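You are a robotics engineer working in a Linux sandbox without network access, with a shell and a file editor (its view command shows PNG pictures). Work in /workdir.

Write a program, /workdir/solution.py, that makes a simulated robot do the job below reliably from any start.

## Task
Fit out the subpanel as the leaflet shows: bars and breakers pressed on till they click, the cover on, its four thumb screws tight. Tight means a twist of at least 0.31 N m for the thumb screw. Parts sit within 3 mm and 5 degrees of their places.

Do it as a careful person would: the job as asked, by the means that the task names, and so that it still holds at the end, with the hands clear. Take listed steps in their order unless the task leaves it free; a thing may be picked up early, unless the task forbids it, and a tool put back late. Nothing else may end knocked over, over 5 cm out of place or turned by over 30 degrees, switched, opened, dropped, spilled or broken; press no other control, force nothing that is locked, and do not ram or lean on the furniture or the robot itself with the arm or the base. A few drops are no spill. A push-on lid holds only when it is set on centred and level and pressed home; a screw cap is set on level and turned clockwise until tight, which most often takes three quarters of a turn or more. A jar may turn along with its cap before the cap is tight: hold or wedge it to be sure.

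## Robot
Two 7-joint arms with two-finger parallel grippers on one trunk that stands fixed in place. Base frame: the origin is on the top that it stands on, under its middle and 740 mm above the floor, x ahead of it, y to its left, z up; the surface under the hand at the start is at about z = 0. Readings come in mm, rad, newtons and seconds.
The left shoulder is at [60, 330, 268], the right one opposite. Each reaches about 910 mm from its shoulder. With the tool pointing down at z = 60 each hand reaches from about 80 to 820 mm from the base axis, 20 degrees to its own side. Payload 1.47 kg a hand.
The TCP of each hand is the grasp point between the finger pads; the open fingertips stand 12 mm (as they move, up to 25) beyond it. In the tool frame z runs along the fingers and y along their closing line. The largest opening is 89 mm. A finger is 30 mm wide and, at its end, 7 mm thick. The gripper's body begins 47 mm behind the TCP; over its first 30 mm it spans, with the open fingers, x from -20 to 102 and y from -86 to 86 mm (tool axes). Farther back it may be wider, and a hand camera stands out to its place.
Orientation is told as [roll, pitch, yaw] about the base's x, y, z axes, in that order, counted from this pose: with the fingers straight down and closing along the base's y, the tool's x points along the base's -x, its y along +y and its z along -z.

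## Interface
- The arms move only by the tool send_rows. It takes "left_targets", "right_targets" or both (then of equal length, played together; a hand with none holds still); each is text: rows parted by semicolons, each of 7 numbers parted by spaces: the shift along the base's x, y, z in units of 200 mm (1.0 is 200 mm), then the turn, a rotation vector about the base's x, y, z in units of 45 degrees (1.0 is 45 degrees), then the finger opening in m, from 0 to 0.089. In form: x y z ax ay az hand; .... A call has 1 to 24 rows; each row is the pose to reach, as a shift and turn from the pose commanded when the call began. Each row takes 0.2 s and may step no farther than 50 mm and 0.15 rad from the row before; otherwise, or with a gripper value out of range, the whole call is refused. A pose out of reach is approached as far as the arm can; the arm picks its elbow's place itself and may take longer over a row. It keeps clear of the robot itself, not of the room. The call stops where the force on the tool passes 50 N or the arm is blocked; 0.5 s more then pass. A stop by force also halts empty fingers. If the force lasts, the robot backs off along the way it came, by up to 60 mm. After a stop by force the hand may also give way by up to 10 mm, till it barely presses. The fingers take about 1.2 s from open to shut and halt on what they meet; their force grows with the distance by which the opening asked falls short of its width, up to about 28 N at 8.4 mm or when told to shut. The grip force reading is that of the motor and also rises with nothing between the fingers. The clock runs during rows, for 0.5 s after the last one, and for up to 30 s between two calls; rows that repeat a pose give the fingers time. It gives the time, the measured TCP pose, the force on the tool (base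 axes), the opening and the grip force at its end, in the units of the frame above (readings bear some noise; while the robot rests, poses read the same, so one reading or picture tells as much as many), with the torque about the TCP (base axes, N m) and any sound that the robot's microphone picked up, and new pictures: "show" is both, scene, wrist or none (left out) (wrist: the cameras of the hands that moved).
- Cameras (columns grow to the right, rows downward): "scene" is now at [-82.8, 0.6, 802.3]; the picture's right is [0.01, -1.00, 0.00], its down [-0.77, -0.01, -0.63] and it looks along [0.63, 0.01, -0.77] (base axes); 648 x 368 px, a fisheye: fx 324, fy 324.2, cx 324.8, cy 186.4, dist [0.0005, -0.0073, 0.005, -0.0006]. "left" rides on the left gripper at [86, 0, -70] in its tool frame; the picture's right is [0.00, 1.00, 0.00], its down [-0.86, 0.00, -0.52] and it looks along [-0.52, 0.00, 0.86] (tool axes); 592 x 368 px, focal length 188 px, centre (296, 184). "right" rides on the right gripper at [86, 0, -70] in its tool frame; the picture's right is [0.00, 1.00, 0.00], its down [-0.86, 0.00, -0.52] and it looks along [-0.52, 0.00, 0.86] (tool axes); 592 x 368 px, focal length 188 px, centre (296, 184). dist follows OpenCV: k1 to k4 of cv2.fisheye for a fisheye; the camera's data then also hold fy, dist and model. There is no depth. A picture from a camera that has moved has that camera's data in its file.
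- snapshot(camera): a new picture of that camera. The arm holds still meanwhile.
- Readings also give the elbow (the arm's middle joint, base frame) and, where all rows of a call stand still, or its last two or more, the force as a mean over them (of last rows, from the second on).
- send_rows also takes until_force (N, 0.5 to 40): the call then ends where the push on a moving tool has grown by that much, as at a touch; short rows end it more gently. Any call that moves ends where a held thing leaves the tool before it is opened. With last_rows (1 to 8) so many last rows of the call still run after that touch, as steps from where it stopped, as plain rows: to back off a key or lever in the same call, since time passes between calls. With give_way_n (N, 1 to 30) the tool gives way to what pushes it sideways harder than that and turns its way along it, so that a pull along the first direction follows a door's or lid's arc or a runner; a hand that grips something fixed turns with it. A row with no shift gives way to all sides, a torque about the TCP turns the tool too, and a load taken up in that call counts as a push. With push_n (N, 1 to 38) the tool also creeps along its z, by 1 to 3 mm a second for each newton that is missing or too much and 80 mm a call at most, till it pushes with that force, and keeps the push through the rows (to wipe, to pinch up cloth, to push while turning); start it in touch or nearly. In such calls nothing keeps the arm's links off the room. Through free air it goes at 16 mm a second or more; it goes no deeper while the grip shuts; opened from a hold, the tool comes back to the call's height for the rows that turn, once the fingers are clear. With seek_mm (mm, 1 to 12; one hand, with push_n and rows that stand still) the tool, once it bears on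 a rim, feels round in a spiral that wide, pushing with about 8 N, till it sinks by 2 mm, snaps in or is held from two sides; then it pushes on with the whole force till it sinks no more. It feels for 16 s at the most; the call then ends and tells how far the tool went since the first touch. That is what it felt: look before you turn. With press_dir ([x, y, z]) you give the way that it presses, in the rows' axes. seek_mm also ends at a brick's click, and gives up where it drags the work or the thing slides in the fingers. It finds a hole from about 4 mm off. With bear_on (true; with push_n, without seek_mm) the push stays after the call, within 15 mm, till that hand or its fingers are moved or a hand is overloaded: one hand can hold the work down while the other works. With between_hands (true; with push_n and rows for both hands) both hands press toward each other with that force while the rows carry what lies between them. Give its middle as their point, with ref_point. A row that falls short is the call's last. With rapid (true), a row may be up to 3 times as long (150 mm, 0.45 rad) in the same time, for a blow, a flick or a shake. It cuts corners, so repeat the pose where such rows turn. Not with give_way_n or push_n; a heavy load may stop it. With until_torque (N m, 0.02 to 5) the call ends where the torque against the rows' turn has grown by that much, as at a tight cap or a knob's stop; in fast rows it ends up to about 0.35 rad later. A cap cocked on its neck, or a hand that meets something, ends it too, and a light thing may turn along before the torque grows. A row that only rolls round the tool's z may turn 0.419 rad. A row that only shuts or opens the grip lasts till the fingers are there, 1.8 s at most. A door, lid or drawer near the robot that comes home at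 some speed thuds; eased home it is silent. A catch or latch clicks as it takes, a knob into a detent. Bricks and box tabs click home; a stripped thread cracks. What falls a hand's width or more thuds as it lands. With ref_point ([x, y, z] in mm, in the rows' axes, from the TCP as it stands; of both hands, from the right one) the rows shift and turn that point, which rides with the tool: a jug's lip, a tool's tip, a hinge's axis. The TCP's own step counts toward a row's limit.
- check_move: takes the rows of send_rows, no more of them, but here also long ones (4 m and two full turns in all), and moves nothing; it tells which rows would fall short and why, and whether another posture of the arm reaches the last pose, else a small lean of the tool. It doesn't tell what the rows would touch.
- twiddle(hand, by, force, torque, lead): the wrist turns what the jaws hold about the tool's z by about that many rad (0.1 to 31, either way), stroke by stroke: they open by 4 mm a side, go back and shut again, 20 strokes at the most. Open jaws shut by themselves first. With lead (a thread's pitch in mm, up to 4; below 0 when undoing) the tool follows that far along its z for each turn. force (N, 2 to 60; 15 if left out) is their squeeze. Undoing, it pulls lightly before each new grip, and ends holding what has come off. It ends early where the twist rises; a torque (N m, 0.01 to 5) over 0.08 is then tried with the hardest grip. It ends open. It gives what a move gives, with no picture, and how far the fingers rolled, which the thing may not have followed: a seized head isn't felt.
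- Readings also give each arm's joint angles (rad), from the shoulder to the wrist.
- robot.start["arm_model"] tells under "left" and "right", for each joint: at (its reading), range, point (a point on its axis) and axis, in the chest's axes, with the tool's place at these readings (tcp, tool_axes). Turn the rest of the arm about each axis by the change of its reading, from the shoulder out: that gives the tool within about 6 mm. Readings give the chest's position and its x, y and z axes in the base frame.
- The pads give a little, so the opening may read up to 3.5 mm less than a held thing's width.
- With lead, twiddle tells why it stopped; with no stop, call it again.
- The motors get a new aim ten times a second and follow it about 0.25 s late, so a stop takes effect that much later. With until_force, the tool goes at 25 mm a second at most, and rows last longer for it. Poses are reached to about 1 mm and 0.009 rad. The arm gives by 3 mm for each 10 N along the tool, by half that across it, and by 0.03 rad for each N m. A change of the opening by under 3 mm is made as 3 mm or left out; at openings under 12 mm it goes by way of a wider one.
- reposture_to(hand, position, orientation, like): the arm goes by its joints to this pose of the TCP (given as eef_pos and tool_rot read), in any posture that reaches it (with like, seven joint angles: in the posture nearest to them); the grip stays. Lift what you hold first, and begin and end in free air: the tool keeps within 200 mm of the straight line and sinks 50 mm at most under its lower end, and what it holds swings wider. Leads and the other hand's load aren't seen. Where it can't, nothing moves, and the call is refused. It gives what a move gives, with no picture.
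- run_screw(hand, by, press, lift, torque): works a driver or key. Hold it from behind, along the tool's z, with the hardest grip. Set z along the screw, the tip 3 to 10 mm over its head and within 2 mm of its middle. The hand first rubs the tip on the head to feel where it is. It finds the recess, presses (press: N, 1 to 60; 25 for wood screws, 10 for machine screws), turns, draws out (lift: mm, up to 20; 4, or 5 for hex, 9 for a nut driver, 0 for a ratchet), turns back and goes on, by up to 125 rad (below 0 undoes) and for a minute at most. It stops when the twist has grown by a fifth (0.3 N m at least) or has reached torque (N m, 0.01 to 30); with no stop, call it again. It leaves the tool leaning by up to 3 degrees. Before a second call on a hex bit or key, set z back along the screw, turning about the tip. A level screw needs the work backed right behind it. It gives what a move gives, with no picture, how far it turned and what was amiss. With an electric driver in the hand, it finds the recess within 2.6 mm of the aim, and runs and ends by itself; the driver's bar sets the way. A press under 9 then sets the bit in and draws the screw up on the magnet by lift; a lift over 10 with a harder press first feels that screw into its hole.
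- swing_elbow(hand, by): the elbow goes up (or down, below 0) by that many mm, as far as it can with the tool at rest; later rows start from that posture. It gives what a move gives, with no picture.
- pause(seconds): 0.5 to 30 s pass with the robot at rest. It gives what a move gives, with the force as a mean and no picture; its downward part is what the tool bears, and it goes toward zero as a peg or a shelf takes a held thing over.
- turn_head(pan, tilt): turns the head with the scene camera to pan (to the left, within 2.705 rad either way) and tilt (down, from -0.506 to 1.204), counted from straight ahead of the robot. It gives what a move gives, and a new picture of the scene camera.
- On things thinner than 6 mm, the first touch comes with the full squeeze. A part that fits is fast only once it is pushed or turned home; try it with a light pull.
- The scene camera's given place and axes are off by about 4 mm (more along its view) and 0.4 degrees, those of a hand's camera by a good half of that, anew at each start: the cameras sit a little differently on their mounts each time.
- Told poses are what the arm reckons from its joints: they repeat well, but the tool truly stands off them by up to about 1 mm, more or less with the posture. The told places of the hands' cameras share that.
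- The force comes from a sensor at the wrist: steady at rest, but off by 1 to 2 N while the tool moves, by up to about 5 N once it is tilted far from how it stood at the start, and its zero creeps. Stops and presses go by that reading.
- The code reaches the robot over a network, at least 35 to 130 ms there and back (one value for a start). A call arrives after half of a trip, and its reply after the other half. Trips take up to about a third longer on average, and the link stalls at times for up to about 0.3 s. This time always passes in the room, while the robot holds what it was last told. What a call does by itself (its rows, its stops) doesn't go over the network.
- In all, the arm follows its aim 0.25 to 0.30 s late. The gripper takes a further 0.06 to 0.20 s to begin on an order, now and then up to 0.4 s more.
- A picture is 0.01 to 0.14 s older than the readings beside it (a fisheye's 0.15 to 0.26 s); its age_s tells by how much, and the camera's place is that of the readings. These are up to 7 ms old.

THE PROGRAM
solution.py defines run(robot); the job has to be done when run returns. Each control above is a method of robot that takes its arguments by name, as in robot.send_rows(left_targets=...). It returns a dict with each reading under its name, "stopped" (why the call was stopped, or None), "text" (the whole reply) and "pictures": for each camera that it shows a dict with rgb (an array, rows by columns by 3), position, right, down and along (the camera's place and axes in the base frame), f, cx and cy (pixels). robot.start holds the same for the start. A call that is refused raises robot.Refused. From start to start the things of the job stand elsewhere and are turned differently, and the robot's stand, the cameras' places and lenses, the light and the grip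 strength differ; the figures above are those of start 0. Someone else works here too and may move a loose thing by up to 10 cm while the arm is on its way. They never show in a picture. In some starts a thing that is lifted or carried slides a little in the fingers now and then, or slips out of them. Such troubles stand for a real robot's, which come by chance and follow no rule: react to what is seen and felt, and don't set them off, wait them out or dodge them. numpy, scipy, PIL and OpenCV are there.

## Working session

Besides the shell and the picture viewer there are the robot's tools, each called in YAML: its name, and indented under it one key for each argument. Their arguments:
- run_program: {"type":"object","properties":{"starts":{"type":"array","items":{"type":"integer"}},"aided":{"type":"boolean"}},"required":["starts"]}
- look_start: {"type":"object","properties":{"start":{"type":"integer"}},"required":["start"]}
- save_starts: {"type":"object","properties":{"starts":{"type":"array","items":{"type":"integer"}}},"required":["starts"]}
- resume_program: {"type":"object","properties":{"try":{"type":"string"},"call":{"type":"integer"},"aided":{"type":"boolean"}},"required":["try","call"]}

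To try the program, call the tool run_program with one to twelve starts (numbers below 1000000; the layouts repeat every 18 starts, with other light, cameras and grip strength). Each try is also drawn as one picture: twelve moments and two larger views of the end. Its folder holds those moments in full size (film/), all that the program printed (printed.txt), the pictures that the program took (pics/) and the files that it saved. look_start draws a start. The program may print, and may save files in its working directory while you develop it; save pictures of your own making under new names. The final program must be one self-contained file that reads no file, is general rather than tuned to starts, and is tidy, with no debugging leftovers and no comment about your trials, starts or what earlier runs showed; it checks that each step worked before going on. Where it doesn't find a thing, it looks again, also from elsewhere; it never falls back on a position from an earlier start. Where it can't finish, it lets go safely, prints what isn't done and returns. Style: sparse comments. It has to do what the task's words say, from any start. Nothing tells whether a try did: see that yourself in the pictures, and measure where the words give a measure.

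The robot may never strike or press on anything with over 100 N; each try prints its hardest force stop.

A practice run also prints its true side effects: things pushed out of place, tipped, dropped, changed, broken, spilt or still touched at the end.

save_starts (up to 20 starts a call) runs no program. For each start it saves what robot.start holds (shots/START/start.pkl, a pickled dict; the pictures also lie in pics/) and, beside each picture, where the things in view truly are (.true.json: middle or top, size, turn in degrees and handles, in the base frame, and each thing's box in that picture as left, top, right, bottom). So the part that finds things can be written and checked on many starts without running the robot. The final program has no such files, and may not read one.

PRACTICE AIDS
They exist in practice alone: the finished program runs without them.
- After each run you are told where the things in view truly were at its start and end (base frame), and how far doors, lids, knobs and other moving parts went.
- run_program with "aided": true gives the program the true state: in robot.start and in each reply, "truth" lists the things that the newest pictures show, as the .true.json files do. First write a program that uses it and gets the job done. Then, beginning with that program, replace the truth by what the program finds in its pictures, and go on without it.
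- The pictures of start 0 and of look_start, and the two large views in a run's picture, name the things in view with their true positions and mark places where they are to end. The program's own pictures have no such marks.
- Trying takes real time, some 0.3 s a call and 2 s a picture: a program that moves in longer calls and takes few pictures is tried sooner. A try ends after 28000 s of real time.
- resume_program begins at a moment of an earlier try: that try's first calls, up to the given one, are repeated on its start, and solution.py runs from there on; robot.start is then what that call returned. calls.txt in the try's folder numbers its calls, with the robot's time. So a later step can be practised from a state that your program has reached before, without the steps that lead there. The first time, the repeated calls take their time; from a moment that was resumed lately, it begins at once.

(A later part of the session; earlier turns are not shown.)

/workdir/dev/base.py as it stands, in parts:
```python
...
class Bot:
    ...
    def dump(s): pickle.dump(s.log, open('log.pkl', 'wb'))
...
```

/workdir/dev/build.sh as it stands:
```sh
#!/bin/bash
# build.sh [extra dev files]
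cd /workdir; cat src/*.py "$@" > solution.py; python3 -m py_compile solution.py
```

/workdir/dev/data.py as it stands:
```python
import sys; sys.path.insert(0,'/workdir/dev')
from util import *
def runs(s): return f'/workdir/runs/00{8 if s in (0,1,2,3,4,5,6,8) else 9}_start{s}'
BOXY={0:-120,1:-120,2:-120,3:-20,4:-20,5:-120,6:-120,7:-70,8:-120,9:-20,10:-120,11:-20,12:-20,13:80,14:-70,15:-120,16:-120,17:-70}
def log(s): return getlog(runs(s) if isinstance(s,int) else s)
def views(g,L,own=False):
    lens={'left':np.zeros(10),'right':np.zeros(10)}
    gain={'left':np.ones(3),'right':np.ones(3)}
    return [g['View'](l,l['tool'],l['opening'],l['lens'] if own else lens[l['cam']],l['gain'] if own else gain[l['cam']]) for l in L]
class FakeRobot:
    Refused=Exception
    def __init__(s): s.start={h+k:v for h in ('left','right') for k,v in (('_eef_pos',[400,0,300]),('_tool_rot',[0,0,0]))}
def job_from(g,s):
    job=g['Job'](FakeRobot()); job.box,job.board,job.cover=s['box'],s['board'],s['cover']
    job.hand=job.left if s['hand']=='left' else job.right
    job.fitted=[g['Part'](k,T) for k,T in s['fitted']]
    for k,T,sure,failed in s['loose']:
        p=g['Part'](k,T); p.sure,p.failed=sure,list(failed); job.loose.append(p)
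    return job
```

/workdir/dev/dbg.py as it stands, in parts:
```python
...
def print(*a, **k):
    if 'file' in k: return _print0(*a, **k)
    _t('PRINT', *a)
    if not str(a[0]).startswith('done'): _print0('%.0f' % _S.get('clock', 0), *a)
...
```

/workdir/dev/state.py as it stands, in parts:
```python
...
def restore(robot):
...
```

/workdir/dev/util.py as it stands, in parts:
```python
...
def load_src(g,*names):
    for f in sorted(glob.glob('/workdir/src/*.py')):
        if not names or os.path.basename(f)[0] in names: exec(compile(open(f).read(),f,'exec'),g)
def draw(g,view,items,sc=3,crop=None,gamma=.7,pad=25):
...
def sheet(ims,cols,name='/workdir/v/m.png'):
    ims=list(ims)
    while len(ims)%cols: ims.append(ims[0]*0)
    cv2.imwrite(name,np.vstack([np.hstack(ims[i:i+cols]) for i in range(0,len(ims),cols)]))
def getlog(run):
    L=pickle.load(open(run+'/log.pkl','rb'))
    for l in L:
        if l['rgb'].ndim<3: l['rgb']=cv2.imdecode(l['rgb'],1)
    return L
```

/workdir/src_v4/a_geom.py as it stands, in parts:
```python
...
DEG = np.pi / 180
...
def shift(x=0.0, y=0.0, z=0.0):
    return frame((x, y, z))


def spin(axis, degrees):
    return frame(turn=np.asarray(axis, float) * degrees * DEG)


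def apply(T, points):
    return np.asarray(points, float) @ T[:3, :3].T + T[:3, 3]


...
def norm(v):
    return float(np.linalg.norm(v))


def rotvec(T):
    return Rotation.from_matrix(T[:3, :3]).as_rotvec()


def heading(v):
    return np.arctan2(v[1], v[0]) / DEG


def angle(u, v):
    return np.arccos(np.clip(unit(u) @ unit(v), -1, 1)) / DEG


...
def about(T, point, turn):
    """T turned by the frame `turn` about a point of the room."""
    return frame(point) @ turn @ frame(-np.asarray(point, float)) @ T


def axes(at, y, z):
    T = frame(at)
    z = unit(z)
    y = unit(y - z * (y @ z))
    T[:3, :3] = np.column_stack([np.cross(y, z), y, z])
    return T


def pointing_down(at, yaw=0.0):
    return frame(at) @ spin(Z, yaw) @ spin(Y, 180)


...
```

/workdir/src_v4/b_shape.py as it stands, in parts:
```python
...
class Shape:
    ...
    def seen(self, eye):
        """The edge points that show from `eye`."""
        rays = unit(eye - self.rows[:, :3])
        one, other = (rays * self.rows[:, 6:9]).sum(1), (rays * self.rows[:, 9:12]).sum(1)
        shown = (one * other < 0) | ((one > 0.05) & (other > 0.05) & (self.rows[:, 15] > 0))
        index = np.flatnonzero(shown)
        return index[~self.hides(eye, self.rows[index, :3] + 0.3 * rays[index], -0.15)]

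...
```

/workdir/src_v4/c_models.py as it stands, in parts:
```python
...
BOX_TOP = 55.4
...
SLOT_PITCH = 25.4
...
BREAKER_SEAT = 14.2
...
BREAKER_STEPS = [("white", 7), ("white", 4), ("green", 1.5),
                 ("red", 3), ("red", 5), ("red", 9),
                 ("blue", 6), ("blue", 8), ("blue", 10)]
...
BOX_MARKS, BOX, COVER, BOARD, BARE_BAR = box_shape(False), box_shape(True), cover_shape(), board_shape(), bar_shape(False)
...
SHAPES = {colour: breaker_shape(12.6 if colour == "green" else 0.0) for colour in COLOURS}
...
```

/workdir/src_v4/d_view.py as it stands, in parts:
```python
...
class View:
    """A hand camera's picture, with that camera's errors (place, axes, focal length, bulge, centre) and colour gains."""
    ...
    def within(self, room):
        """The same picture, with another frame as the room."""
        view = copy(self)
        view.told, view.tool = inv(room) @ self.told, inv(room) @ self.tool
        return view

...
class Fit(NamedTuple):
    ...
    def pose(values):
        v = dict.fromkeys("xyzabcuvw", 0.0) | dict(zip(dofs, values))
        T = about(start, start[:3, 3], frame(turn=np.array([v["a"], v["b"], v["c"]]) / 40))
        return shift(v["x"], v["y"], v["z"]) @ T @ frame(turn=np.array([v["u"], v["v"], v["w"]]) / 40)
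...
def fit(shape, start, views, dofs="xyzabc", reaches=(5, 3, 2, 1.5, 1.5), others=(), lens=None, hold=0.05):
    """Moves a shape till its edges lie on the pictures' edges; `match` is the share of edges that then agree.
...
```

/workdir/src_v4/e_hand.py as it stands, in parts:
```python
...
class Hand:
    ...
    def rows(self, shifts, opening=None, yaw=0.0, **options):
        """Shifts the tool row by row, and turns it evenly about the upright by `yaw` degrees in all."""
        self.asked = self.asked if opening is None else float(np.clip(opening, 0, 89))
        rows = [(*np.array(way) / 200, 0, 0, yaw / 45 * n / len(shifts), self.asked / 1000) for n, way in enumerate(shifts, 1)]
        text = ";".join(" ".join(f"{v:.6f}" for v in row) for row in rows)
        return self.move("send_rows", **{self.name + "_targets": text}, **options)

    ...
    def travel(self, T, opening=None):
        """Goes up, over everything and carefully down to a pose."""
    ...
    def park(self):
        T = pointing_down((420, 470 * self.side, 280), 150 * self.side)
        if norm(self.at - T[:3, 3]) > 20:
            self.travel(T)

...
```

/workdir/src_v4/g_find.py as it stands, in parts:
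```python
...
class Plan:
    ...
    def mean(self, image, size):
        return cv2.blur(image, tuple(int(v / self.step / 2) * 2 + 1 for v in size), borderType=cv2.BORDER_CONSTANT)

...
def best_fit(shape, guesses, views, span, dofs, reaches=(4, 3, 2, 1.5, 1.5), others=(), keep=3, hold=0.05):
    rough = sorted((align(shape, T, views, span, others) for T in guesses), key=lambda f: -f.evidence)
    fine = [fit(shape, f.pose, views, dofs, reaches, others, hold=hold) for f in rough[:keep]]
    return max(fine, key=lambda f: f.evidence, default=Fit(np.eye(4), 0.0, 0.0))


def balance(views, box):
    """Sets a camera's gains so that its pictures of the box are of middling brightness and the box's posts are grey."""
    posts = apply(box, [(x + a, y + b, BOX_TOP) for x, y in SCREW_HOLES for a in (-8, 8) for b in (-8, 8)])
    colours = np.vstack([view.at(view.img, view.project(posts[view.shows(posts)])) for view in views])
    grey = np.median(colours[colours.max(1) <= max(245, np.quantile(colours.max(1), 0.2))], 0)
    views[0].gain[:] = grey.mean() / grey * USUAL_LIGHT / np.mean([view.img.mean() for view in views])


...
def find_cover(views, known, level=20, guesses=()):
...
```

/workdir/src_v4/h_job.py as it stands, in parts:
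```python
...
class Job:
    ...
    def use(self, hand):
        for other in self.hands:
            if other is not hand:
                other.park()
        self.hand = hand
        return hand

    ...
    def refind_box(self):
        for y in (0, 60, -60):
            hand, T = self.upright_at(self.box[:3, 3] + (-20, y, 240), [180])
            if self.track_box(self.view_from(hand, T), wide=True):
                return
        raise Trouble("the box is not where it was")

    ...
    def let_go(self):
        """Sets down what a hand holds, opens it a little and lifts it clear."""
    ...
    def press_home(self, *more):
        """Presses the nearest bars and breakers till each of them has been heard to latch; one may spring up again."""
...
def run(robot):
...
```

```bash
cd /workdir && cat > dev/q14.py <<'EOF'
import sys,json; sys.path.insert(0,'/workdir/dev')
from data import *
g=globals(); load_src(g)
_l=pickle.load(open('runs/040_start1009/log.pkl','rb')); _l=[l for l in _l if l['cam']=='right'][0]
MOUNT=inv(_l['tool'])@axes(_l['position'],np.array(_l['down'],float),_l['along'])
class Replay:
    def __init__(s,run,boxy):
        s.run=run; s.lens=np.zeros(10); s.gain=np.ones(3)
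        s.nums=sorted(int(f.split('/')[-1][:3]) for f in glob.glob(f'runs/{run}/pics/*right.png'))[1:]
        views=[s.view(n,89) for n in s.nums[:5]]
        f=fit(BOX_MARKS,shift(498,boxy),views,'xyc',(10,8,6,4,3),lens=s.lens); f=fit(BOX,f.pose,views,'xyc',(3,2,1.5,1.5),lens=s.lens)
        s.box=f.pose; balance(views,s.box)
    def view(s,n,opening):
        j=json.load(open(f'runs/{s.run}/pics/{n:03d}_right.json')); j['rgb']=cv2.imread(f'runs/{s.run}/pics/{n:03d}_right.png')[...,::-1]
        return View(j,axes(j['position'],np.array(j['down'],float),j['along'])@inv(MOUNT),opening,s.lens,s.gain)
def P(T): return '%s tilt %.1f yaw %.2f'%(T[:3,3],angle(T[:3,2],Z),heading(T[:3,0]))
def breakers(box): return [(SHAPES[c],box@shift(0,(k-5.5)*SLOT_PITCH,BREAKER_SEAT)) for c,k in BREAKER_STEPS]
if __name__=='__main__':
    r=Replay('039_start1009',-120); print(r.nums,r.lens)
    v=r.view(414,89); f=fit(BOX,r.box,[v],'xyc',(3,2,1.5,1.5),breakers(r.box)); box=f.pose; print('box',P(box),f.match)
    seat=box@shift(z=BOX_TOP)
    for a,b in ((446,448),(467,469)):
        views=[r.view(a,89)]; c=find_cover(views,[],65,[seat]); views.append(r.view(b,89))
        f=fit(COVER,c,views,'xyzabc',(6,4,3,2,1.5)); print(P(c),'|',P(f.pose),f.match)
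    sheet([draw(g,r.view(451,36),[(COVER,seat)],2)],1)
EOF
python3 dev/q14.py
```

```text
[13, 15, 18, 20, 22, 158, 167, 218, 227, 247, 255, 273, 282, 414, 416, 418, 422, 429, 432, 434, 436, 438, 446, 448, 451, 458, 459, 460, 467, 469, 497, 508, 517, 563, 610, 653] [ 1.08  1.18 -1.38 -0.   -0.    0.   -0.01 -0.    0.06  0.08]
box [ 497.92 -120.93    0.  ] tilt 0.0 yaw -0.17 0.7627217764496617
[ 497.59 -120.22   62.71] tilt 4.9 yaw -0.02 | [ 497.68 -120.29   62.88] tilt 4.9 yaw -0.02 0.7130684187607595
[ 497.47 -120.17   57.12] tilt 0.2 yaw -0.11 | [ 497.18 -119.81   56.67] tilt 0.4 yaw -0.00 0.8011836149776915
```

View /workdir/v/m.png

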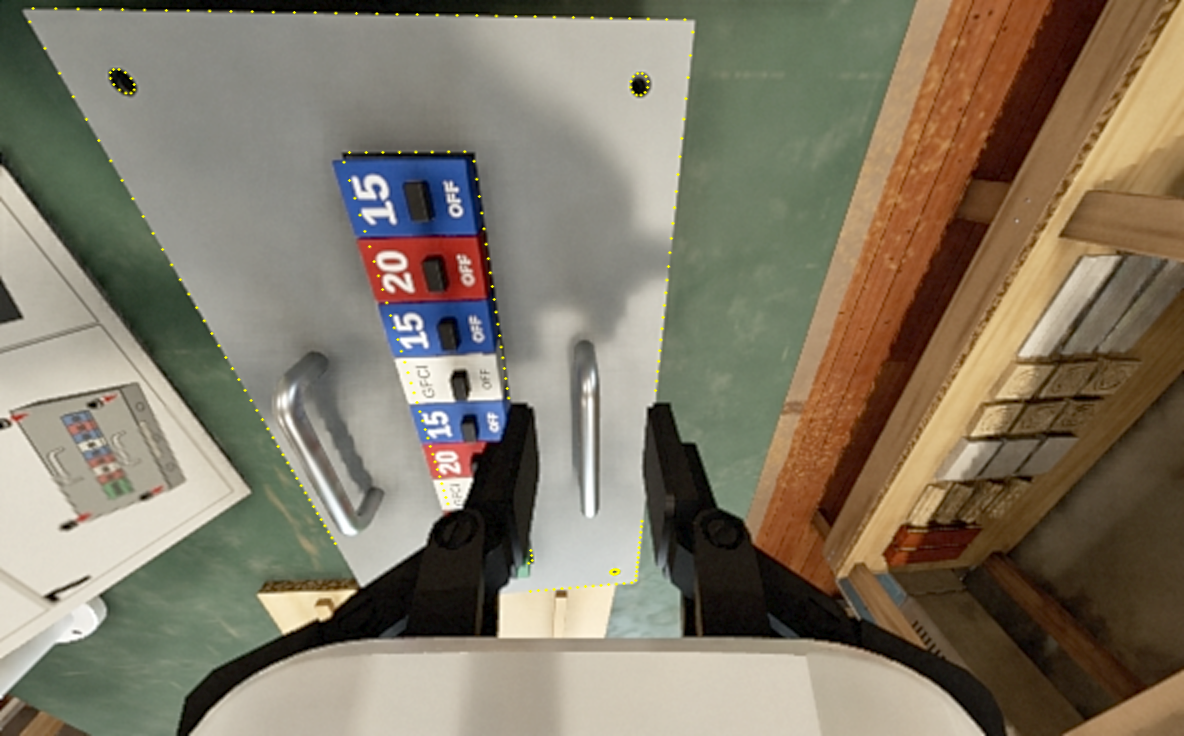

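```bash
cd /workdir && cat > dev/q15.py <<'EOF'
import sys,json,re; sys.path.insert(0,'/workdir/dev')
from q14 import *
from multiprocessing import Pool
def cover_fit(view,grasp):
    pivot=15*Z
    merit=lambda seen: seen.match-0.015*norm(apply(seen.pose@grasp,pivot)-pivot)
    views=[view.within(view.tool)]
    sagged=[about(inv(grasp),pivot,spin(Y,sag)) for sag in range(-8,49,4)]
    rough=max((fit(COVER,T,views,"xyzabc",(8,6,4,3,2,1.5)) for T in sagged),key=merit)
    return max((fit(COVER,rough.pose@shift(y=y),views,"xyzabc",(5,3,2,1.5)) for y in range(-16,17,4)),key=merit)
def one(run):
    L=getlog(run); V=lambda i:View(L[i],L[i]['tool'],L[i]['opening'],L[i]['lens'],L[i]['gain'])
    S=[s for s in pickle.load(open(run+'/states.pkl','rb')) if 'box' in s]
    i0=[i for i,l in enumerate(L) if l['tag']=='view_from<install_cover']
    if not i0: return None
    i0=i0[0]; box=[s for s in S if s['call']<=L[i0]['call']][-1]['box']
    box=fit(BOX,box,[V(i0)],'xyc',(3,2,1.5,1.5),breakers(box)).pose
    idx=[i for i,l in enumerate(L) if 'put_cover' in l['tag']][:4]
    after=[i for i,l in enumerate(L) if 'locate_cover' in l['tag'] and i>idx[-1]][:2]
    n=open(run+'/trace.txt').read().count('ease_to<put_cover')
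    return dict(run=run[5:],box=box,n=n,row=V(i0),hand=[V(i) for i in idx],after=[V(i) for i in after],truth=[[t for t in L[i]['truth'] if 'front' in t['name']] for i in idx])
if __name__=='__main__':
    with Pool(2) as p: R=[r for r in p.map(one,sorted(glob.glob('runs/03[035]_start*')+glob.glob('runs/040_start*'))) if r]
    for st,boxy in zip(range(1000,1012),(-120,-20,-20,80,-70,-120,-120,-70,-120,-120,-120,-20)):
        r=Replay(f'039_start{st}',boxy); pos={n:json.load(open(f'runs/{r.run}/pics/{n:03d}_right.json'))['position'] for n in r.nums}
        k=[k for k,n in enumerate(r.nums) if abs(pos[n][2]-370)<3][0]
        row=r.view(r.nums[k-1],89); box=best_fit(BOX,[r.box],[row],4,'xyc',others=breakers(r.box)).pose
        k2=[j for j,n in enumerate(r.nums) if j>k+3 and abs(pos[n][2]-370)<3]
        j=[j for j in k2 if abs(pos[r.nums[j]][1]-box[1,3])<30]
        R.append(dict(run=r.run,box=box,n=k2[0]-k-6,row=row,hand=[r.view(n,10) for n in r.nums[k+4:k+8]],after=[r.view(n,89) for n in r.nums[j[0]:j[0]+2]],truth=None))
        print(st,r.nums[k-1:k2[0]+2])
    for r in R:
        for v in [r['row']]+r['hand']+r['after']: v.img=v.vivid=None
    pickle.dump(R,open('v/covers.pkl','wb')); print(len(R))
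EOF
python3 dev/q15.py
```

```text
1000 [404, 406, 408, 412, 420, 423, 425, 428, 430, 438, 440]
1001 [411, 413, 415, 419, 426, 429, 431, 433, 435, 443, 446]
1002 [387, 389, 391, 395, 403, 407, 409, 411, 413, 421, 423]
1003 [390, 392, 394, 398, 406, 410, 412, 414, 416, 424, 426]
1004 [466, 468, 470, 474, 482, 486, 488, 490, 492, 500, 502]
1005 [393, 395, 397, 401, 408, 411, 413, 415, 417, 426, 428]
1006 [442, 444, 446, 450, 457, 460, 462, 464, 466, 474, 476]
1007 [478, 480, 482, 486, 494, 497, 499, 502, 504, 512, 514]
1008 [391, 393, 395, 399, 408, 411, 413, 415, 417, 422, 424, 428, 430, 435, 437, 441, 443, 447, 449, 459, 461]
1009 [414, 416, 418, 422, 429, 432, 434, 436, 438, 446, 448]
1010 [558, 560, 562, 567, 575, 578, 580, 582, 584, 592, 594]
1011 [403, 405, 407, 412, 420, 423, 425, 427, 429, 438, 440]
55
```

```bash
cd /workdir && cat > dev/q16.py <<'EOF'
import sys; sys.path.insert(0,'/workdir/dev')
from q14 import *
from multiprocessing import Pool
def fresh(v):
    v.img=cv2.GaussianBlur(v.rgb.astype(np.float32),(0,0),0.6); v.vivid=2*v.img-v.img.mean(2,keepdims=True); return v
import __main__; __main__.View=View
import q14
def load():
    R=pickle.load(open('v/covers.pkl','rb')); return R
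def one(r):
    views=[fresh(v) for v in r['after']]; seat=r['box']@shift(z=BOX_TOP); B=breakers(r['box'])
    if len(views)<2: return r['run'],None
    def dev(T):
        s=seat@spin(Z,180*(angle(seat[:3,0],T[:3,0])>90)); return abs(apply(T,COVER.points)-apply(s,COVER.points)).max()
    out=[]
    for known in ([],B):
        c=find_cover(views[:1],[],65,[seat])
        if c is None: out.append((9,9)); continue
        f=fit(COVER,c,views,'xyzabc',(6,4,3,2,1.5),known); out.append((f.match,dev(f.pose)))
    f=fit(COVER,seat,views,'xyzabc',(2,1.5,1.5),B); out.append((f.match,dev(f.pose)))
    return r['run'],out
if __name__=='__main__':
    with Pool(2) as p:
        for run,out in p.map(one,load()): print(run,out and ' | '.join('%.2f %4.1f'%o for o in out))
EOF
python3 dev/q16.py | paste - - | cut -c1-150
```

```text
030_start115 0.79  1.3 | 0.92  1.4 | 0.92  1.4	030_start118 0.75  3.3 | 0.88  3.4 | 0.88  3.1
030_start124 0.79  1.6 | 0.93  1.7 | 0.93  1.7	030_start126 0.79  1.8 | 0.91  1.8 | 0.91  1.8
030_start130 0.83  0.9 | 0.92  1.0 | 0.92  1.0	030_start131 0.78  2.1 | 0.89  1.9 | 0.89  1.9
030_start133 0.79  1.7 | 0.92  1.8 | 0.92  1.7	030_start134 0.81  1.8 | 0.94  1.6 | 0.94  1.6
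030_start136 0.77  2.3 | 0.88  2.2 | 0.87  2.3	030_start137 0.80  2.2 | 0.92  2.0 | 0.92  2.1
030_start140 0.76  3.4 | 0.88  3.2 | 0.88  3.3	030_start142 0.81  1.5 | 0.92  1.6 | 0.92  1.5
033_start130 0.81  1.2 | 0.92  1.1 | 0.91  1.1	033_start140 0.77  2.2 | 0.90  2.1 | 0.90  2.1
033_start145 0.82  2.2 | 0.91  2.2 | 0.91  2.2	033_start146 0.78  1.5 | 0.90  1.5 | 0.90  1.5
033_start147 0.79  1.0 | 0.91  1.0 | 0.91  1.0	033_start150 0.79  1.9 | 0.91  1.9 | 0.92  1.8
033_start153 0.81  2.4 | 0.89  2.3 | 0.90  2.3	033_start156 0.77  1.8 | 0.91  1.9 | 0.91  1.9
033_start157 0.77  2.8 | 0.86  2.8 | 0.86  2.8	033_start159 0.82  1.1 | 0.93  1.1 | 0.93  1.1
033_start160 0.82  1.0 | 0.93  1.0 | 0.93  1.0	035_start161 0.79  1.5 | 0.89  1.4 | 0.89  1.3
035_start162 0.82  2.3 | 0.92  2.3 | 0.92  2.3	035_start164 0.75  2.8 | 0.85  2.8 | 0.85  2.8
035_start169 0.78  2.2 | 0.89  2.0 | 0.89  2.0	035_start170 0.80  2.4 | 0.93  2.3 | 0.93  2.4
035_start172 0.75  3.1 | 0.85  3.1 | 0.85  3.1	035_start173 0.75  2.5 | 0.90  2.4 | 0.90  2.5
035_start174 0.83  2.1 | 0.91  2.0 | 0.91  2.0	035_start175 0.80  1.5 | 0.93  1.6 | 0.93  1.6
035_start176 0.81  0.9 | 0.92  0.8 | 0.92  0.9	035_start177 0.80  1.6 | 0.90  1.5 | 0.91  1.6
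035_start178 0.82  2.8 | 0.89  2.9 | 0.88  3.0	040_start1004 0.75  1.5 | 0.91  1.5 | 0.92  1.5
040_start1008 0.78  2.0 | 0.90  1.8 | 0.90  1.9	040_start1009 0.82  1.7 | 0.94  1.6 | 0.94  1.6
040_start1010 0.83  1.2 | 0.94  1.2 | 0.94  1.2	040_start202 0.83  1.3 | 0.93  1.3 | 0.93  1.3
040_start203 0.79  1.6 | 0.91  1.5 | 0.91  1.4	040_start204 0.78  2.6 | 0.91  2.6 | 0.90  2.5
040_start205 0.79  2.2 | 0.90  2.2 | 0.90  2.2	039_start1000 0.80  1.7 | 0.91  1.8 | 0.92  1.7
039_start1001 0.83  1.4 | 0.94  1.4 | 0.94  1.5	039_start1002 0.79  1.8 | 0.89  1.9 | 0.90  1.9
039_start1003 0.78  3.3 | 0.88  3.0 | 0.87  3.0	039_start1004 0.81  1.4 | 0.93  1.3 | 0.93  1.4
039_start1005 0.81  1.6 | 0.93  1.7 | 0.93  1.7	039_start1006 0.79  1.4 | 0.89  1.5 | 0.89  1.5
039_start1007 0.79  2.0 | 0.91  1.9 | 0.90  1.6	039_start1008 0.76  2.1 | 0.86  2.4 | 0.86  2.3
039_start1009 0.71 16.2 | 0.93  1.4 | 0.93  1.4	039_start1010 0.83  0.8 | 0.94  0.7 | 0.94  0.7
039_start1011 0.83  1.7 | 0.94  1.7 | 0.94  1.7	
```

```bash
cd /workdir && cat > dev/q17.py <<'EOF'
import sys; sys.path.insert(0,'/workdir/dev')
from q16 import *
def one(r):
    box=r['box']; B=breakers(box); out=[]
    for v in map(fresh,r['hand'][2:4]):
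        h=v.tool[2,3]-85
        seat=box@shift(z=BOX_TOP+h)
        cands=[]
        for flip in (0,):
            for dz in (-8,-4,0,4,8):
                for dy in (-4,0,4):
                    cands.append(fit(COVER,shift(0,dy,dz)@seat,[v],'xyzabc',(8,6,4,3,2,1.5)))
        c=max(cands,key=lambda f:f.match)
        order=sorted(range(9),key=lambda k:abs(B[k][1][1,3]-v.eye[1]))
        ds=[]
        for k in order[:3]:
            f=fit(B[k][0],B[k][1],[v],'xy',(3,2,1.5,1.5),[(COVER,c.pose)]+[b for j,b in enumerate(B) if j!=k])
            ds.append((*(f.pose-B[k][1])[:2,3],f.match,f.count))
        out.append((c.match,np.array(ds)))
    return r['run'],r['n'],v.eye[:2]-box[:2,3],out
if __name__=='__main__':
    with Pool(2) as p: R=p.map(one,load())
    pickle.dump(R,open('v/rows.pkl','wb'))
    np.set_printoptions(precision=1)
    for run,n,eye,out in R: print(run[:3],run[9:].ljust(4),str(n).ljust(2),np.sign(eye).astype(int),'%.2f'%out[1][0],' '.join('(%4.1f %4.1f m%.1f)'%tuple(d[:3]) for d in out[1][1]),'| prev (%4.1f %4.1f)'%tuple(out[0][1][0][:2]))
EOF
python3 dev/q17.py
```

```text
030 115  2  [1 1] 0.83 ( 0.1 -0.8 m0.6) (-0.0  0.3 m0.8) ( 0.1  0.4 m0.6) | prev ( 0.2 -0.3)
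030 118  4  [-1  1] 0.80 (-0.3 -0.7 m0.6) ( 0.0 -0.6 m0.6) (-0.1  0.3 m0.6) | prev (-0.1 -0.2)
030 124  2  [-1  1] 0.83 (-0.7 -0.8 m0.6) (-0.6 -1.0 m0.8) (-0.6 -1.1 m0.8) | prev (-1.1 -1.2)
030 126  2  [ 1 -1] 0.86 (-0.9 -0.1 m0.6) (-0.8  0.2 m0.7) (-0.9 -0.3 m0.6) | prev (-0.9  0.7)
030 130  2  [-1  1] 0.80 (-0.1 -0.5 m0.8) ( 0.0 -0.3 m0.8) (-0.0 -0.0 m0.5) | prev (-0.0 -0.2)
030 131  2  [-1 -1] 0.85 ( 0.5 -0.2 m0.6) ( 0.8 -0.1 m0.6) ( 1.0  0.2 m0.6) | prev ( 0.3  0.1)
030 133  2  [1 1] 0.88 ( 0.4 -0.7 m0.7) ( 0.2 -0.1 m0.7) ( 0.3  0.4 m0.6) | prev ( 0.3 -0.8)
030 134  2  [1 1] 0.79 ( 0.4 -0.5 m0.5) ( 0.3  0.1 m0.8) ( 0.3 -0.0 m0.6) | prev ( 0.4 -0.6)
030 136  2  [-1  1] 0.80 ( 0.0 -0.5 m0.6) ( 0.1 -0.5 m0.7) ( 0.2  0.0 m0.5) | prev ( 0.2 -1.1)
030 137  2  [1 1] 0.82 ( 0.4 -0.1 m0.5) ( 0.1 -0.1 m0.7) ( 0.3  0.3 m0.6) | prev ( 0.2 -1.1)
030 140  18 [1 1] 0.81 (-0.6 -0.8 m0.5) (-0.9 -0.8 m0.6) (-0.7 -0.2 m0.7) | prev ( 0.1 -1.0)
030 142  2  [-1  1] 0.85 (-0.5  0.1 m0.7) (-0.4  0.2 m0.9) (-0.3  0.3 m0.5) | prev (-0.3 -0.3)
033 130  2  [-1  1] 0.83 ( 0.1 -0.6 m0.7) ( 0.2  0.3 m0.8) ( 0.1 -0.5 m0.6) | prev ( 0.1 -0.3)
033 140  2  [1 1] 0.80 (-0.5  0.3 m0.5) (-0.8  0.2 m0.5) (-0.6  0.3 m0.7) | prev (-0.2 -0.3)
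033 145  2  [ 1 -1] 0.85 ( 0.8  0.4 m0.7) ( 0.6 -0.1 m0.6) ( 0.4  0.1 m0.7) | prev ( 0.9  0.7)
033 146  9  [ 1 -1] 0.79 (-0.7  0.3 m0.6) (-1.0 -0.5 m0.6) (-1.1 -1.1 m0.7) | prev (-0.4 -0.9)
033 147  2  [ 1 -1] 0.90 (-0.4 -0.0 m0.6) (-0.5 -0.8 m0.7) (-0.5 -1.0 m0.7) | prev (-0.9  0.6)
033 150  2  [1 1] 0.82 ( 0.7 -0.6 m0.6) ( 0.4  0.0 m0.7) ( 0.6  0.2 m0.6) | prev ( 0.3 -0.7)
033 153  2  [-1  1] 0.83 (-0.6  0.8 m0.7) (-0.4  1.4 m0.8) (-0.4  0.6 m0.6) | prev (-0.1  0.4)
033 156  4  [-1 -1] 0.87 (-1.1  0.4 m0.6) (-0.9 -0.4 m0.7) (-0.6  0.1 m0.6) | prev (-0.8  0.4)
033 157  2  [-1  1] 0.84 (-0.5  0.3 m0.6) (-0.1  0.4 m0.7) (-0.2 -0.3 m0.6) | prev (-0.7 -0.5)
033 159  2  [-1  1] 0.83 ( 0.1 -0.2 m0.7) ( 0.2  0.5 m0.8) ( 0.1  0.6 m0.6) | prev ( 0.4  0.2)
033 160  2  [-1  1] 0.84 (-0.8 -0.7 m0.7) (-0.5 -0.4 m0.8) (-0.7  0.6 m0.6) | prev (-0.1 -0.6)
035 161  2  [1 1] 0.84 (-0.4  0.1 m0.7) (-0.5  0.3 m0.7) (-0.5  0.1 m0.6) | prev (-0.3 -0.1)
035 162  2  [ 1 -1] 0.84 (-0.0  1.4 m0.7) (-0.2  0.5 m0.6) (-0.4  1.1 m0.7) | prev ( 0.0  1.5)
035 164  2  [-1  1] 0.82 ( 0.0 -1.2 m0.5) ( 0.4 -0.4 m0.7) ( 0.3 -0.2 m0.6) | prev (-0.7 -0.9)
035 169  2  [1 1] 0.79 (-0.2  0.4 m0.6) (-0.6  0.3 m0.6) (-0.5  0.8 m0.7) | prev ( 0.4  0.0)
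035 170  2  [1 1] 0.85 ( 0.5 -0.3 m0.5) ( 0.2  0.0 m0.6) ( 0.4  0.3 m0.7) | prev ( 0.2 -0.7)
035 172  2  [1 1] 0.78 (-0.2 -0.7 m0.6) (-0.2 -0.1 m0.5) (-0.2 -0.3 m0.6) | prev (-0.1 -1.1)
035 173  2  [1 1] 0.82 (-0.5 -0.6 m0.6) (-0.6  0.0 m0.6) (-0.6 -0.5 m0.7) | prev (-0.5 -0.4)
035 174  2  [-1 -1] 0.85 (-0.1  0.7 m0.6) ( 0.0  0.6 m0.6) ( 0.2  0.1 m0.7) | prev (-0.2  0.3)
035 175  2  [-1  1] 0.86 ( 0.1  0.3 m0.6) ( 0.3  0.4 m0.8) ( 0.3 -0.1 m0.7) | prev ( 0.3 -0.1)
035 176  2  [1 1] 0.83 ( 0.3 -0.2 m0.6) ( 0.2  0.4 m0.8) ( 0.3  0.4 m0.6) | prev ( 0.1 -0.4)
035 177  2  [-1  1] 0.82 (-0.8  0.1 m0.8) (-0.7  0.3 m0.8) (-0.6 -0.1 m0.7) | prev ( 0.1  0.1)
035 178  2  [-1  1] 0.79 ( 0.1 -0.1 m0.6) ( 0.4  0.7 m0.7) ( 0.3  1.0 m0.7) | prev ( 0.7 -0.1)
040 1004 2  [1 1] 0.80 ( 0.2 -0.1 m0.3) ( 0.0  0.0 m0.8) ( 0.0  0.0 m0.6) | prev (-0.1 -1.7)
040 1008 2  [ 1 -1] 0.84 (-0.6  0.2 m0.7) (-0.8 -0.0 m0.7) (-1.0 -0.4 m0.7) | prev (-0.6  0.6)
040 1009 2  [ 1 -1] 0.86 ( 0.4  0.4 m0.6) ( 0.2  0.1 m0.7) ( 0.1 -0.6 m0.8) | prev ( 0.3  0.6)
040 1010 2  [-1  1] 0.86 (-0.5  0.1 m0.7) (-0.3  0.5 m0.9) (-0.3  0.5 m0.6) | prev (-0.4  0.3)
040 202  2  [-1  1] 0.81 (-0.3  0.0 m0.6) (-0.0 -0.0 m0.8) (-0.1 -0.4 m0.6) | prev ( 0.3 -0.5)
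040 203  2  [-1 -1] 0.85 (-0.1 -0.2 m0.6) ( 0.2 -0.2 m0.7) ( 0.4 -0.4 m0.7) | prev ( 0.3 -0.1)
040 204  2  [1 1] 0.82 ( 0.3 -0.5 m0.4) (-0.0 -0.3 m0.6) (-0.0  0.5 m0.7) | prev ( 0.6 -0.8)
040 205  2  [1 1] 0.80 ( 0.5 -0.3 m0.6) ( 0.3  0.1 m0.6) ( 0.4 -0.1 m0.7) | prev ( 0.7 -0.8)
039 1000 2  [1 1] 0.88 ( 0.9  0.2 m0.5) ( 0.7  0.8 m0.7) ( 0.6  0.7 m0.6) | prev ( 0.7  0.0)
039 1001 2  [1 1] 0.80 ( 0.1 -0.7 m0.7) (-0.0 -0.3 m0.7) ( 0.1  0.3 m0.6) | prev ( 0.1 -1.1)
039 1002 2  [-1 -1] 0.84 (-0.1  0.2 m0.7) ( 0.2 -0.3 m0.7) ( 0.4 -0.8 m0.7) | prev ( 0.0 -0.1)
039 1003 2  [-1  1] 0.81 (-0.2 -0.6 m0.6) (-0.0 -0.6 m0.7) (-0.1 -0.9 m0.6) | prev (-0.0 -1.0)
039 1004 2  [1 1] 0.83 ( 0.6 -0.3 m0.3) ( 0.3 -0.5 m0.8) ( 0.5  0.1 m0.6) | prev ( 0.4 -1.5)
039 1005 2  [-1  1] 0.84 (-0.9 -0.2 m0.7) (-0.6  0.4 m0.8) (-0.7  0.5 m0.6) | prev ( 0.1 -0.6)
039 1006 2  [-1  1] 0.81 (-0.5 -0.3 m0.7) (-0.2  0.4 m0.8) (-0.2  0.4 m0.7) | prev ( 0.3 -0.6)
039 1007 2  [1 1] 0.82 ( 0.5 -0.1 m0.6) ( 0.4  0.1 m0.8) ( 0.4  0.0 m0.6) | prev ( 0.1 -1.4)
039 1008 12 [ 1 -1] 0.82 (-0.4 -0.7 m0.8) (-0.5 -1.2 m0.7) (-0.6 -1.1 m0.7) | prev (-0.0 -0.7)
039 1009 2  [ 1 -1] 0.86 ( 0.9 -0.0 m0.7) ( 0.6 -0.6 m0.7) ( 0.5 -0.8 m0.8) | prev ( 0.8  0.2)
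039 1010 2  [-1  1] 0.82 (-0.3  0.3 m0.7) (-0.2  0.7 m0.8) (-0.2 -0.1 m0.7) | prev (-0.1  0.5)
039 1011 2  [ 1 -1] 0.82 ( 0.7  0.3 m0.6) ( 0.6 -0.9 m0.7) ( 0.4 -1.2 m0.8) | prev ( 0.6 -0.0)
```

```bash
cd /workdir && cat > dev/q18.py <<'EOF'
import sys; sys.path.insert(0,'/workdir/dev')
from q16 import *
def one(r):
    box=r['box']; out=[]
    for v in map(fresh,r['hand'][1:4]):
        seat=box@shift(z=BOX_TOP+v.tool[2,3]-85)
        c=max((fit(COVER,shift(0,dy,dz)@seat,[v],'xyzabc',(8,6,4,3,2,1.5)) for dz in (-8,-4,0,4,8) for dy in (-4,0,4)),key=lambda f:f.match)
        out.append((c.pose,v.tool))
    (c0,t0),(c1,t1),(c2,t2)=out
    # aim after look 1 was: seat @ grasp1 ; what the arm reached at look 2:
    aim=box@shift(z=BOX_TOP+34)@inv(c1)@t1
    e=t2@inv(aim); reach=np.r_[(t2-aim)[:3,3],rotvec(e)/DEG]
    pred=t2@inv(t1)@c1; seen=np.r_[(c2-pred)[:3,3],rotvec(c2@inv(pred))/DEG]
    return reach,seen
if __name__=='__main__':
    with Pool(2) as p: R=np.array(p.map(one,load()))
    for k,n in enumerate(('reach','in-hand change')): print(n,'median',np.median(R[:,k],0),'sd',1.48*np.median(abs(R[:,k]-np.median(R[:,k],0)),0),'90%',np.quantile(abs(R[:,k]),.9,axis=0))
EOF
python3 dev/q18.py; sed -n 55,83p src/c_models.py
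```

```text
reach median [0.19 0.15 0.12 0.   0.02 0.02] sd [0.39 0.31 0.42 0.12 0.11 0.18] 90% [0.77 0.64 0.79 0.19 0.18 0.22]
in-hand change median [-0.03 -0.02  0.01 -0.   -0.01 -0.  ] sd [0.2  0.26 0.24 0.06 0.1  0.05] 90% [0.39 0.42 0.5  0.12 0.22 0.11]
    s.block((-40.7, -130.7, 4.4), (40.7, 130.7, SLOT_FLOOR), edges="foot", weight=0.5)
    for a in (1, -1):
        s.block(*np.sort([(38.5 * a, -130.7, SLOT_FLOOR), (40.7 * a, 130.7, 20)], 0), edges="")
        s.line((40.7 * a, -130, 20), (40.7 * a, 130, 20), a * X, Z, weight=0.5)
        s.line((-38, 130.7 * a, SLOT_FLOOR), (38, 130.7 * a, SLOT_FLOOR), a * Y, Z, weight=0.5)
    dark_outline(s, first)
    return s


def breaker_shape(wide):
    s = Shape(2.5)
    s.block((-36.5, -10.2 - wide, 0), (36.5, 10.2 + wide, 11), edges="side foot")
    s.block((-36.6, -12.2 - wide, 11), (36.6, 12.2 + wide, 39.8), edges="top side foot")
    dark_outline(s, 0)
    s.block((-21.8, -12.2 - wide, 39.8), (21.8, 12.2 + wide, BREAKER_TOP), weight=1.5)
    first = len(s.rows)
    s.block((2.4, -5.6 - wide, BREAKER_TOP), (8.6, 5.6 + wide, 64.5), weight=1.5)
    dark_outline(s, first)
    return s


def bar_shape(holes=True):
    s = Shape(2.5)
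    s.block((-5.9, -45.8, 0), (5.9, 45.8, 11.6))
    s.rows[abs(s.rows[:, 1]) > 45.7, 16] = 2.5
    if not holes:
        return s
    for y in (-36, 36):
        s.hole(0, y, 11.6, 2.7, 8)
```

```bash
cd /workdir && cat > dev/z2.py <<'EOF'


def _run0(robot):
    job = restore(robot)
    job.loose = []
    job.refind_box()
    job.use(job.left).travel(pointing_down((415, 28, 200), 180))
    job.shared["latched"] -= 1
    try:
        job.press_home()
    except Trouble as why:
        print("FAILED", why)
    job.let_go()
    job.hand.park()
EOF
dev/build.sh dev/dbg.py dev/state.py dev/z2.py
```

```text
(no output)
```

resume_program:
  try: "035_start170"
  call: 687
  aided: true

```text
start 170: the program ran to its end; ended at 1774 s after 95 calls; force stops 0; side effects: none; picture: runs/041_start170/film.png
truly, at the start (base frame, mm): dead front cover middle [440.0, -460.0, 38.0], turned 7.0 degrees; double breaker middle [365.0, 290.0, 51.0], turned 90.0 degrees; plug-on breaker middle [481.0, 94.0, 51.0], turned 90.0 degrees; plug-on breaker middle [480.0, 310.0, 51.0], turned 90.0 degrees; plug-on breaker middle [366.0, 94.0, 51.0], turned 90.0 degrees; plug-on breaker middle [481.0, 148.0, 51.0], turned 90.0 degrees; plug-on breaker middle [366.0, 157.0, 51.0], turned 90.0 degrees; plug-on breaker middle [481.0, 256.0, 51.0], turned 90.0 degrees; plug-on breaker middle [481.0, 202.0, 51.0], turned 90.0 degrees; plug-on breaker middle [366.0, 220.0, 51.0], turned 90.0 degrees; neutral bar middle [617.0, 266.0, 24.0], turned 90.0 degrees; ground bar middle [618.0, 138.0, 24.0], turned 90.0 degrees; thumb screw middle [566.0, 112.0, 21.0], turned 90.0 degrees; thumb screw middle [566.0, 172.0, 21.0], turned 90.0 degrees; thumb screw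 middle [566.0, 232.0, 21.0], turned 90.0 degrees; thumb screw middle [565.0, 292.0, 21.0], turned 90.0 degrees
truly, at the end (base frame, mm): dead front cover middle [498.0, -119.0, 74.0], turned 90.0 degrees; double breaker middle [498.0, -221.0, 47.0], turned 90.0 degrees; plug-on breaker middle [498.0, -183.0, 47.0], turned 90.0 degrees; plug-on breaker middle [498.0, -157.0, 47.0], turned 90.0 degrees; plug-on breaker middle [498.0, -132.0, 47.0], turned 90.0 degrees; plug-on breaker middle [498.0, -107.0, 47.0], turned 90.0 degrees; plug-on breaker middle [498.0, -81.0, 47.0], turned 90.0 degrees; plug-on breaker middle [499.0, -5.0, 47.0], turned 90.0 degrees; plug-on breaker middle [498.0, -30.0, 47.0], turned 90.0 degrees; plug-on breaker middle [498.0, -56.0, 47.0], turned 90.0 degrees; thumb screw middle [580.0, -268.0, 62.0], turned -72.0 degrees; thumb screw middle [414.0, -267.0, 62.0], turned -166.0 degrees; thumb screw middle [582.0, 28.0, 62.0], turned 6.0 degrees; cover rest middle [469.0, -461.0, 10.0], turned 98.0 degrees; breaker board middle [476.0, 202.0, 9.0], turned 90.0 degrees; subpanel box middle [498.0, -119.0, 28.0], turned 90.0 degrees
1770 FAILED the left arm met something
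end 1773.9 calls 95 pics 1 cpu 3
```

```bash
cd /workdir && dev/build.sh; r=$(ls runs | tail -1); echo $r; grep -E 'swing<travel<press_on' runs/$r/trace.txt | cut -c1-170; tail -16 runs/$r/trace.txt | cut -c1-330
```

```text
041_start170
1667 #4     . l swing<travel<press_on<press_home [481.  -5. 128.] ln [-0.  0.] yaw 180 F [0.6 1.  1.5] op 88.8 J [ 57  20 -21 109   9  52  32]
1682 #16     . l swing<travel<press_on<press_home [480.6 -30.9 128.5] ln [0. 0.] yaw 180 F [0.9 1.3 1.7] op 0.0 J [ 57  23 -18 105   9  53  34]
1695 #27     . l swing<travel<press_on<press_home [480.4 -55.9 128. ] ln [-0.  0.] yaw 180 F [0.8 1.2 1.6] op 0.0 J [ 59  26 -20 100  11  55  35]
1709 #39     . l swing<travel<press_on<press_home [480.  -81.6 128.3] ln [-0.  0.] yaw 180 F [0.6 1.5 1.6] op 0.0 J [ 63  30 -22  95  13  57  36]
1724 #53     . l swing<travel<press_on<press_home [ 480.2 -106.7  127.9] ln [-0.  0.] yaw 180 F [0.2 1.4 1.7] op 0.0 J [ 62  33 -20  90  13  59  38]
1740 #67     . l swing<travel<press_on<press_home [ 480.4 -132.1  128.5] ln [-0.  0.] yaw -180 F [0.4 1.3 1.8] op 0.0 J [ 63  37 -20  84  14  61  40]
1756 #81     . l swing<travel<press_on<press_home [ 479.3 -157.5  128.7] ln [-0.  0.] yaw 180 F [1.  1.1 1.5] op 0.0 J [ 62  41 -18  77  13  64  42]
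1761 #83     . l ease_to<press_on<press_home [ 479.8 -157.4   95. ] ln [-0.  0.] yaw 180 F [0.3 1.2 2.5] T [-180.   70.   10.] op 0.0 stopped in row 16 (left hand): TOUCH; the commanded pose now J [ 63  43 -19  79  15  60  41]
1762 #84     . l press<press_on<press_home [ 480.  -157.6   95. ] ln [-0. -0.] yaw -180 F [-2.7  4.3  9.4] op 0.0 J [ 63  43 -19  79  15  60  41]
1762 #85     . l press<press_on<press_home [ 479.9 -157.4   95. ] ln [-1. -0.] yaw -180 F [-1.5  3.9 14.4] op 0.0 J [ 63  43 -19  80  15  59  41]
1763 #86     . l press<press_on<press_home [ 479.8 -157.4   94.9] ln [-1. -0.] yaw -180 F [-1.7  4.4 20.6] op 0.0 J [ 63  43 -19  81  15  59  41]
1764 #87     . l press<press_on<press_home [ 479.7 -157.2   94.9] ln [-1. -1.] yaw -180 F [-1.6  3.9 26.2] op 0.0 J [ 63  42 -19  81  15  58  41]
1765 #88     . l press<press_on<press_home [ 479.6 -157.1   94.9] ln [-1. -1.] yaw -180 F [-1.5  3.3 32. ] op 0.0 J [ 63  42 -19  82  15  57  41]
1766 #89     . l press<press_on<press_home [ 479.6 -157.    94.9] ln [-2. -1.] yaw -180 F [-1.9  3.8 38.5] op 0.0 J [ 63  42 -19  82  15  57  41]
1767 #90     . l press<press_on<press_home [ 479.7 -156.6   95.1] ln [-2. -1.] yaw -180 F [-1.7  3.  42.5] op 0.0 J [ 63  41 -19  83  16  56  40]
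1767 #91     . l press<press_on<press_home [ 479.6 -156.5   95.1] ln [-2. -1.] yaw -180 F [-0.7  2.2 44.2] op 0.0 J [ 63  41 -19  83  16  56  40]
1769 #92     . l press<press_on<press_home [ 479.3 -156.2   95.6] ln [-2. -1.] yaw -180 F [0.8 0.6 2. ] T [-120.  110.   10.] op 0.0 stopped in row 1 (left hand): the arm was blocked; the commanded pose is now the measured one J [ 63  41 -19  83  15  56  41]
1770 #93     . l press<press_on<press_home [ 479.6 -156.6   95.4] ln [-2. -1.] yaw 180 F [0.5 1.1 2.4] op 0.0 left hand out of reach, approached as far as the arm can: row 1 J [ 63  41 -19  83  15  56  41]
1770 #93 PRINT FAILED the left arm met something
1770 #93 LET GO
1771 #94     . l rise<let_go [ 479.4 -156.6  129.3] ln [-2. -1.] yaw 180 F [0.7 0.8 1.4] op 0.0 J [ 63  39 -19  82  14  60  41]
1774 #95     . l swing<travel<park [421.1 469.2 280.1] ln [0. 0.] yaw 150 F [1.  1.2 1.8] op 0.0 J [  8 -20 -25 126  -9  72 -43]
1774 #95 END
```

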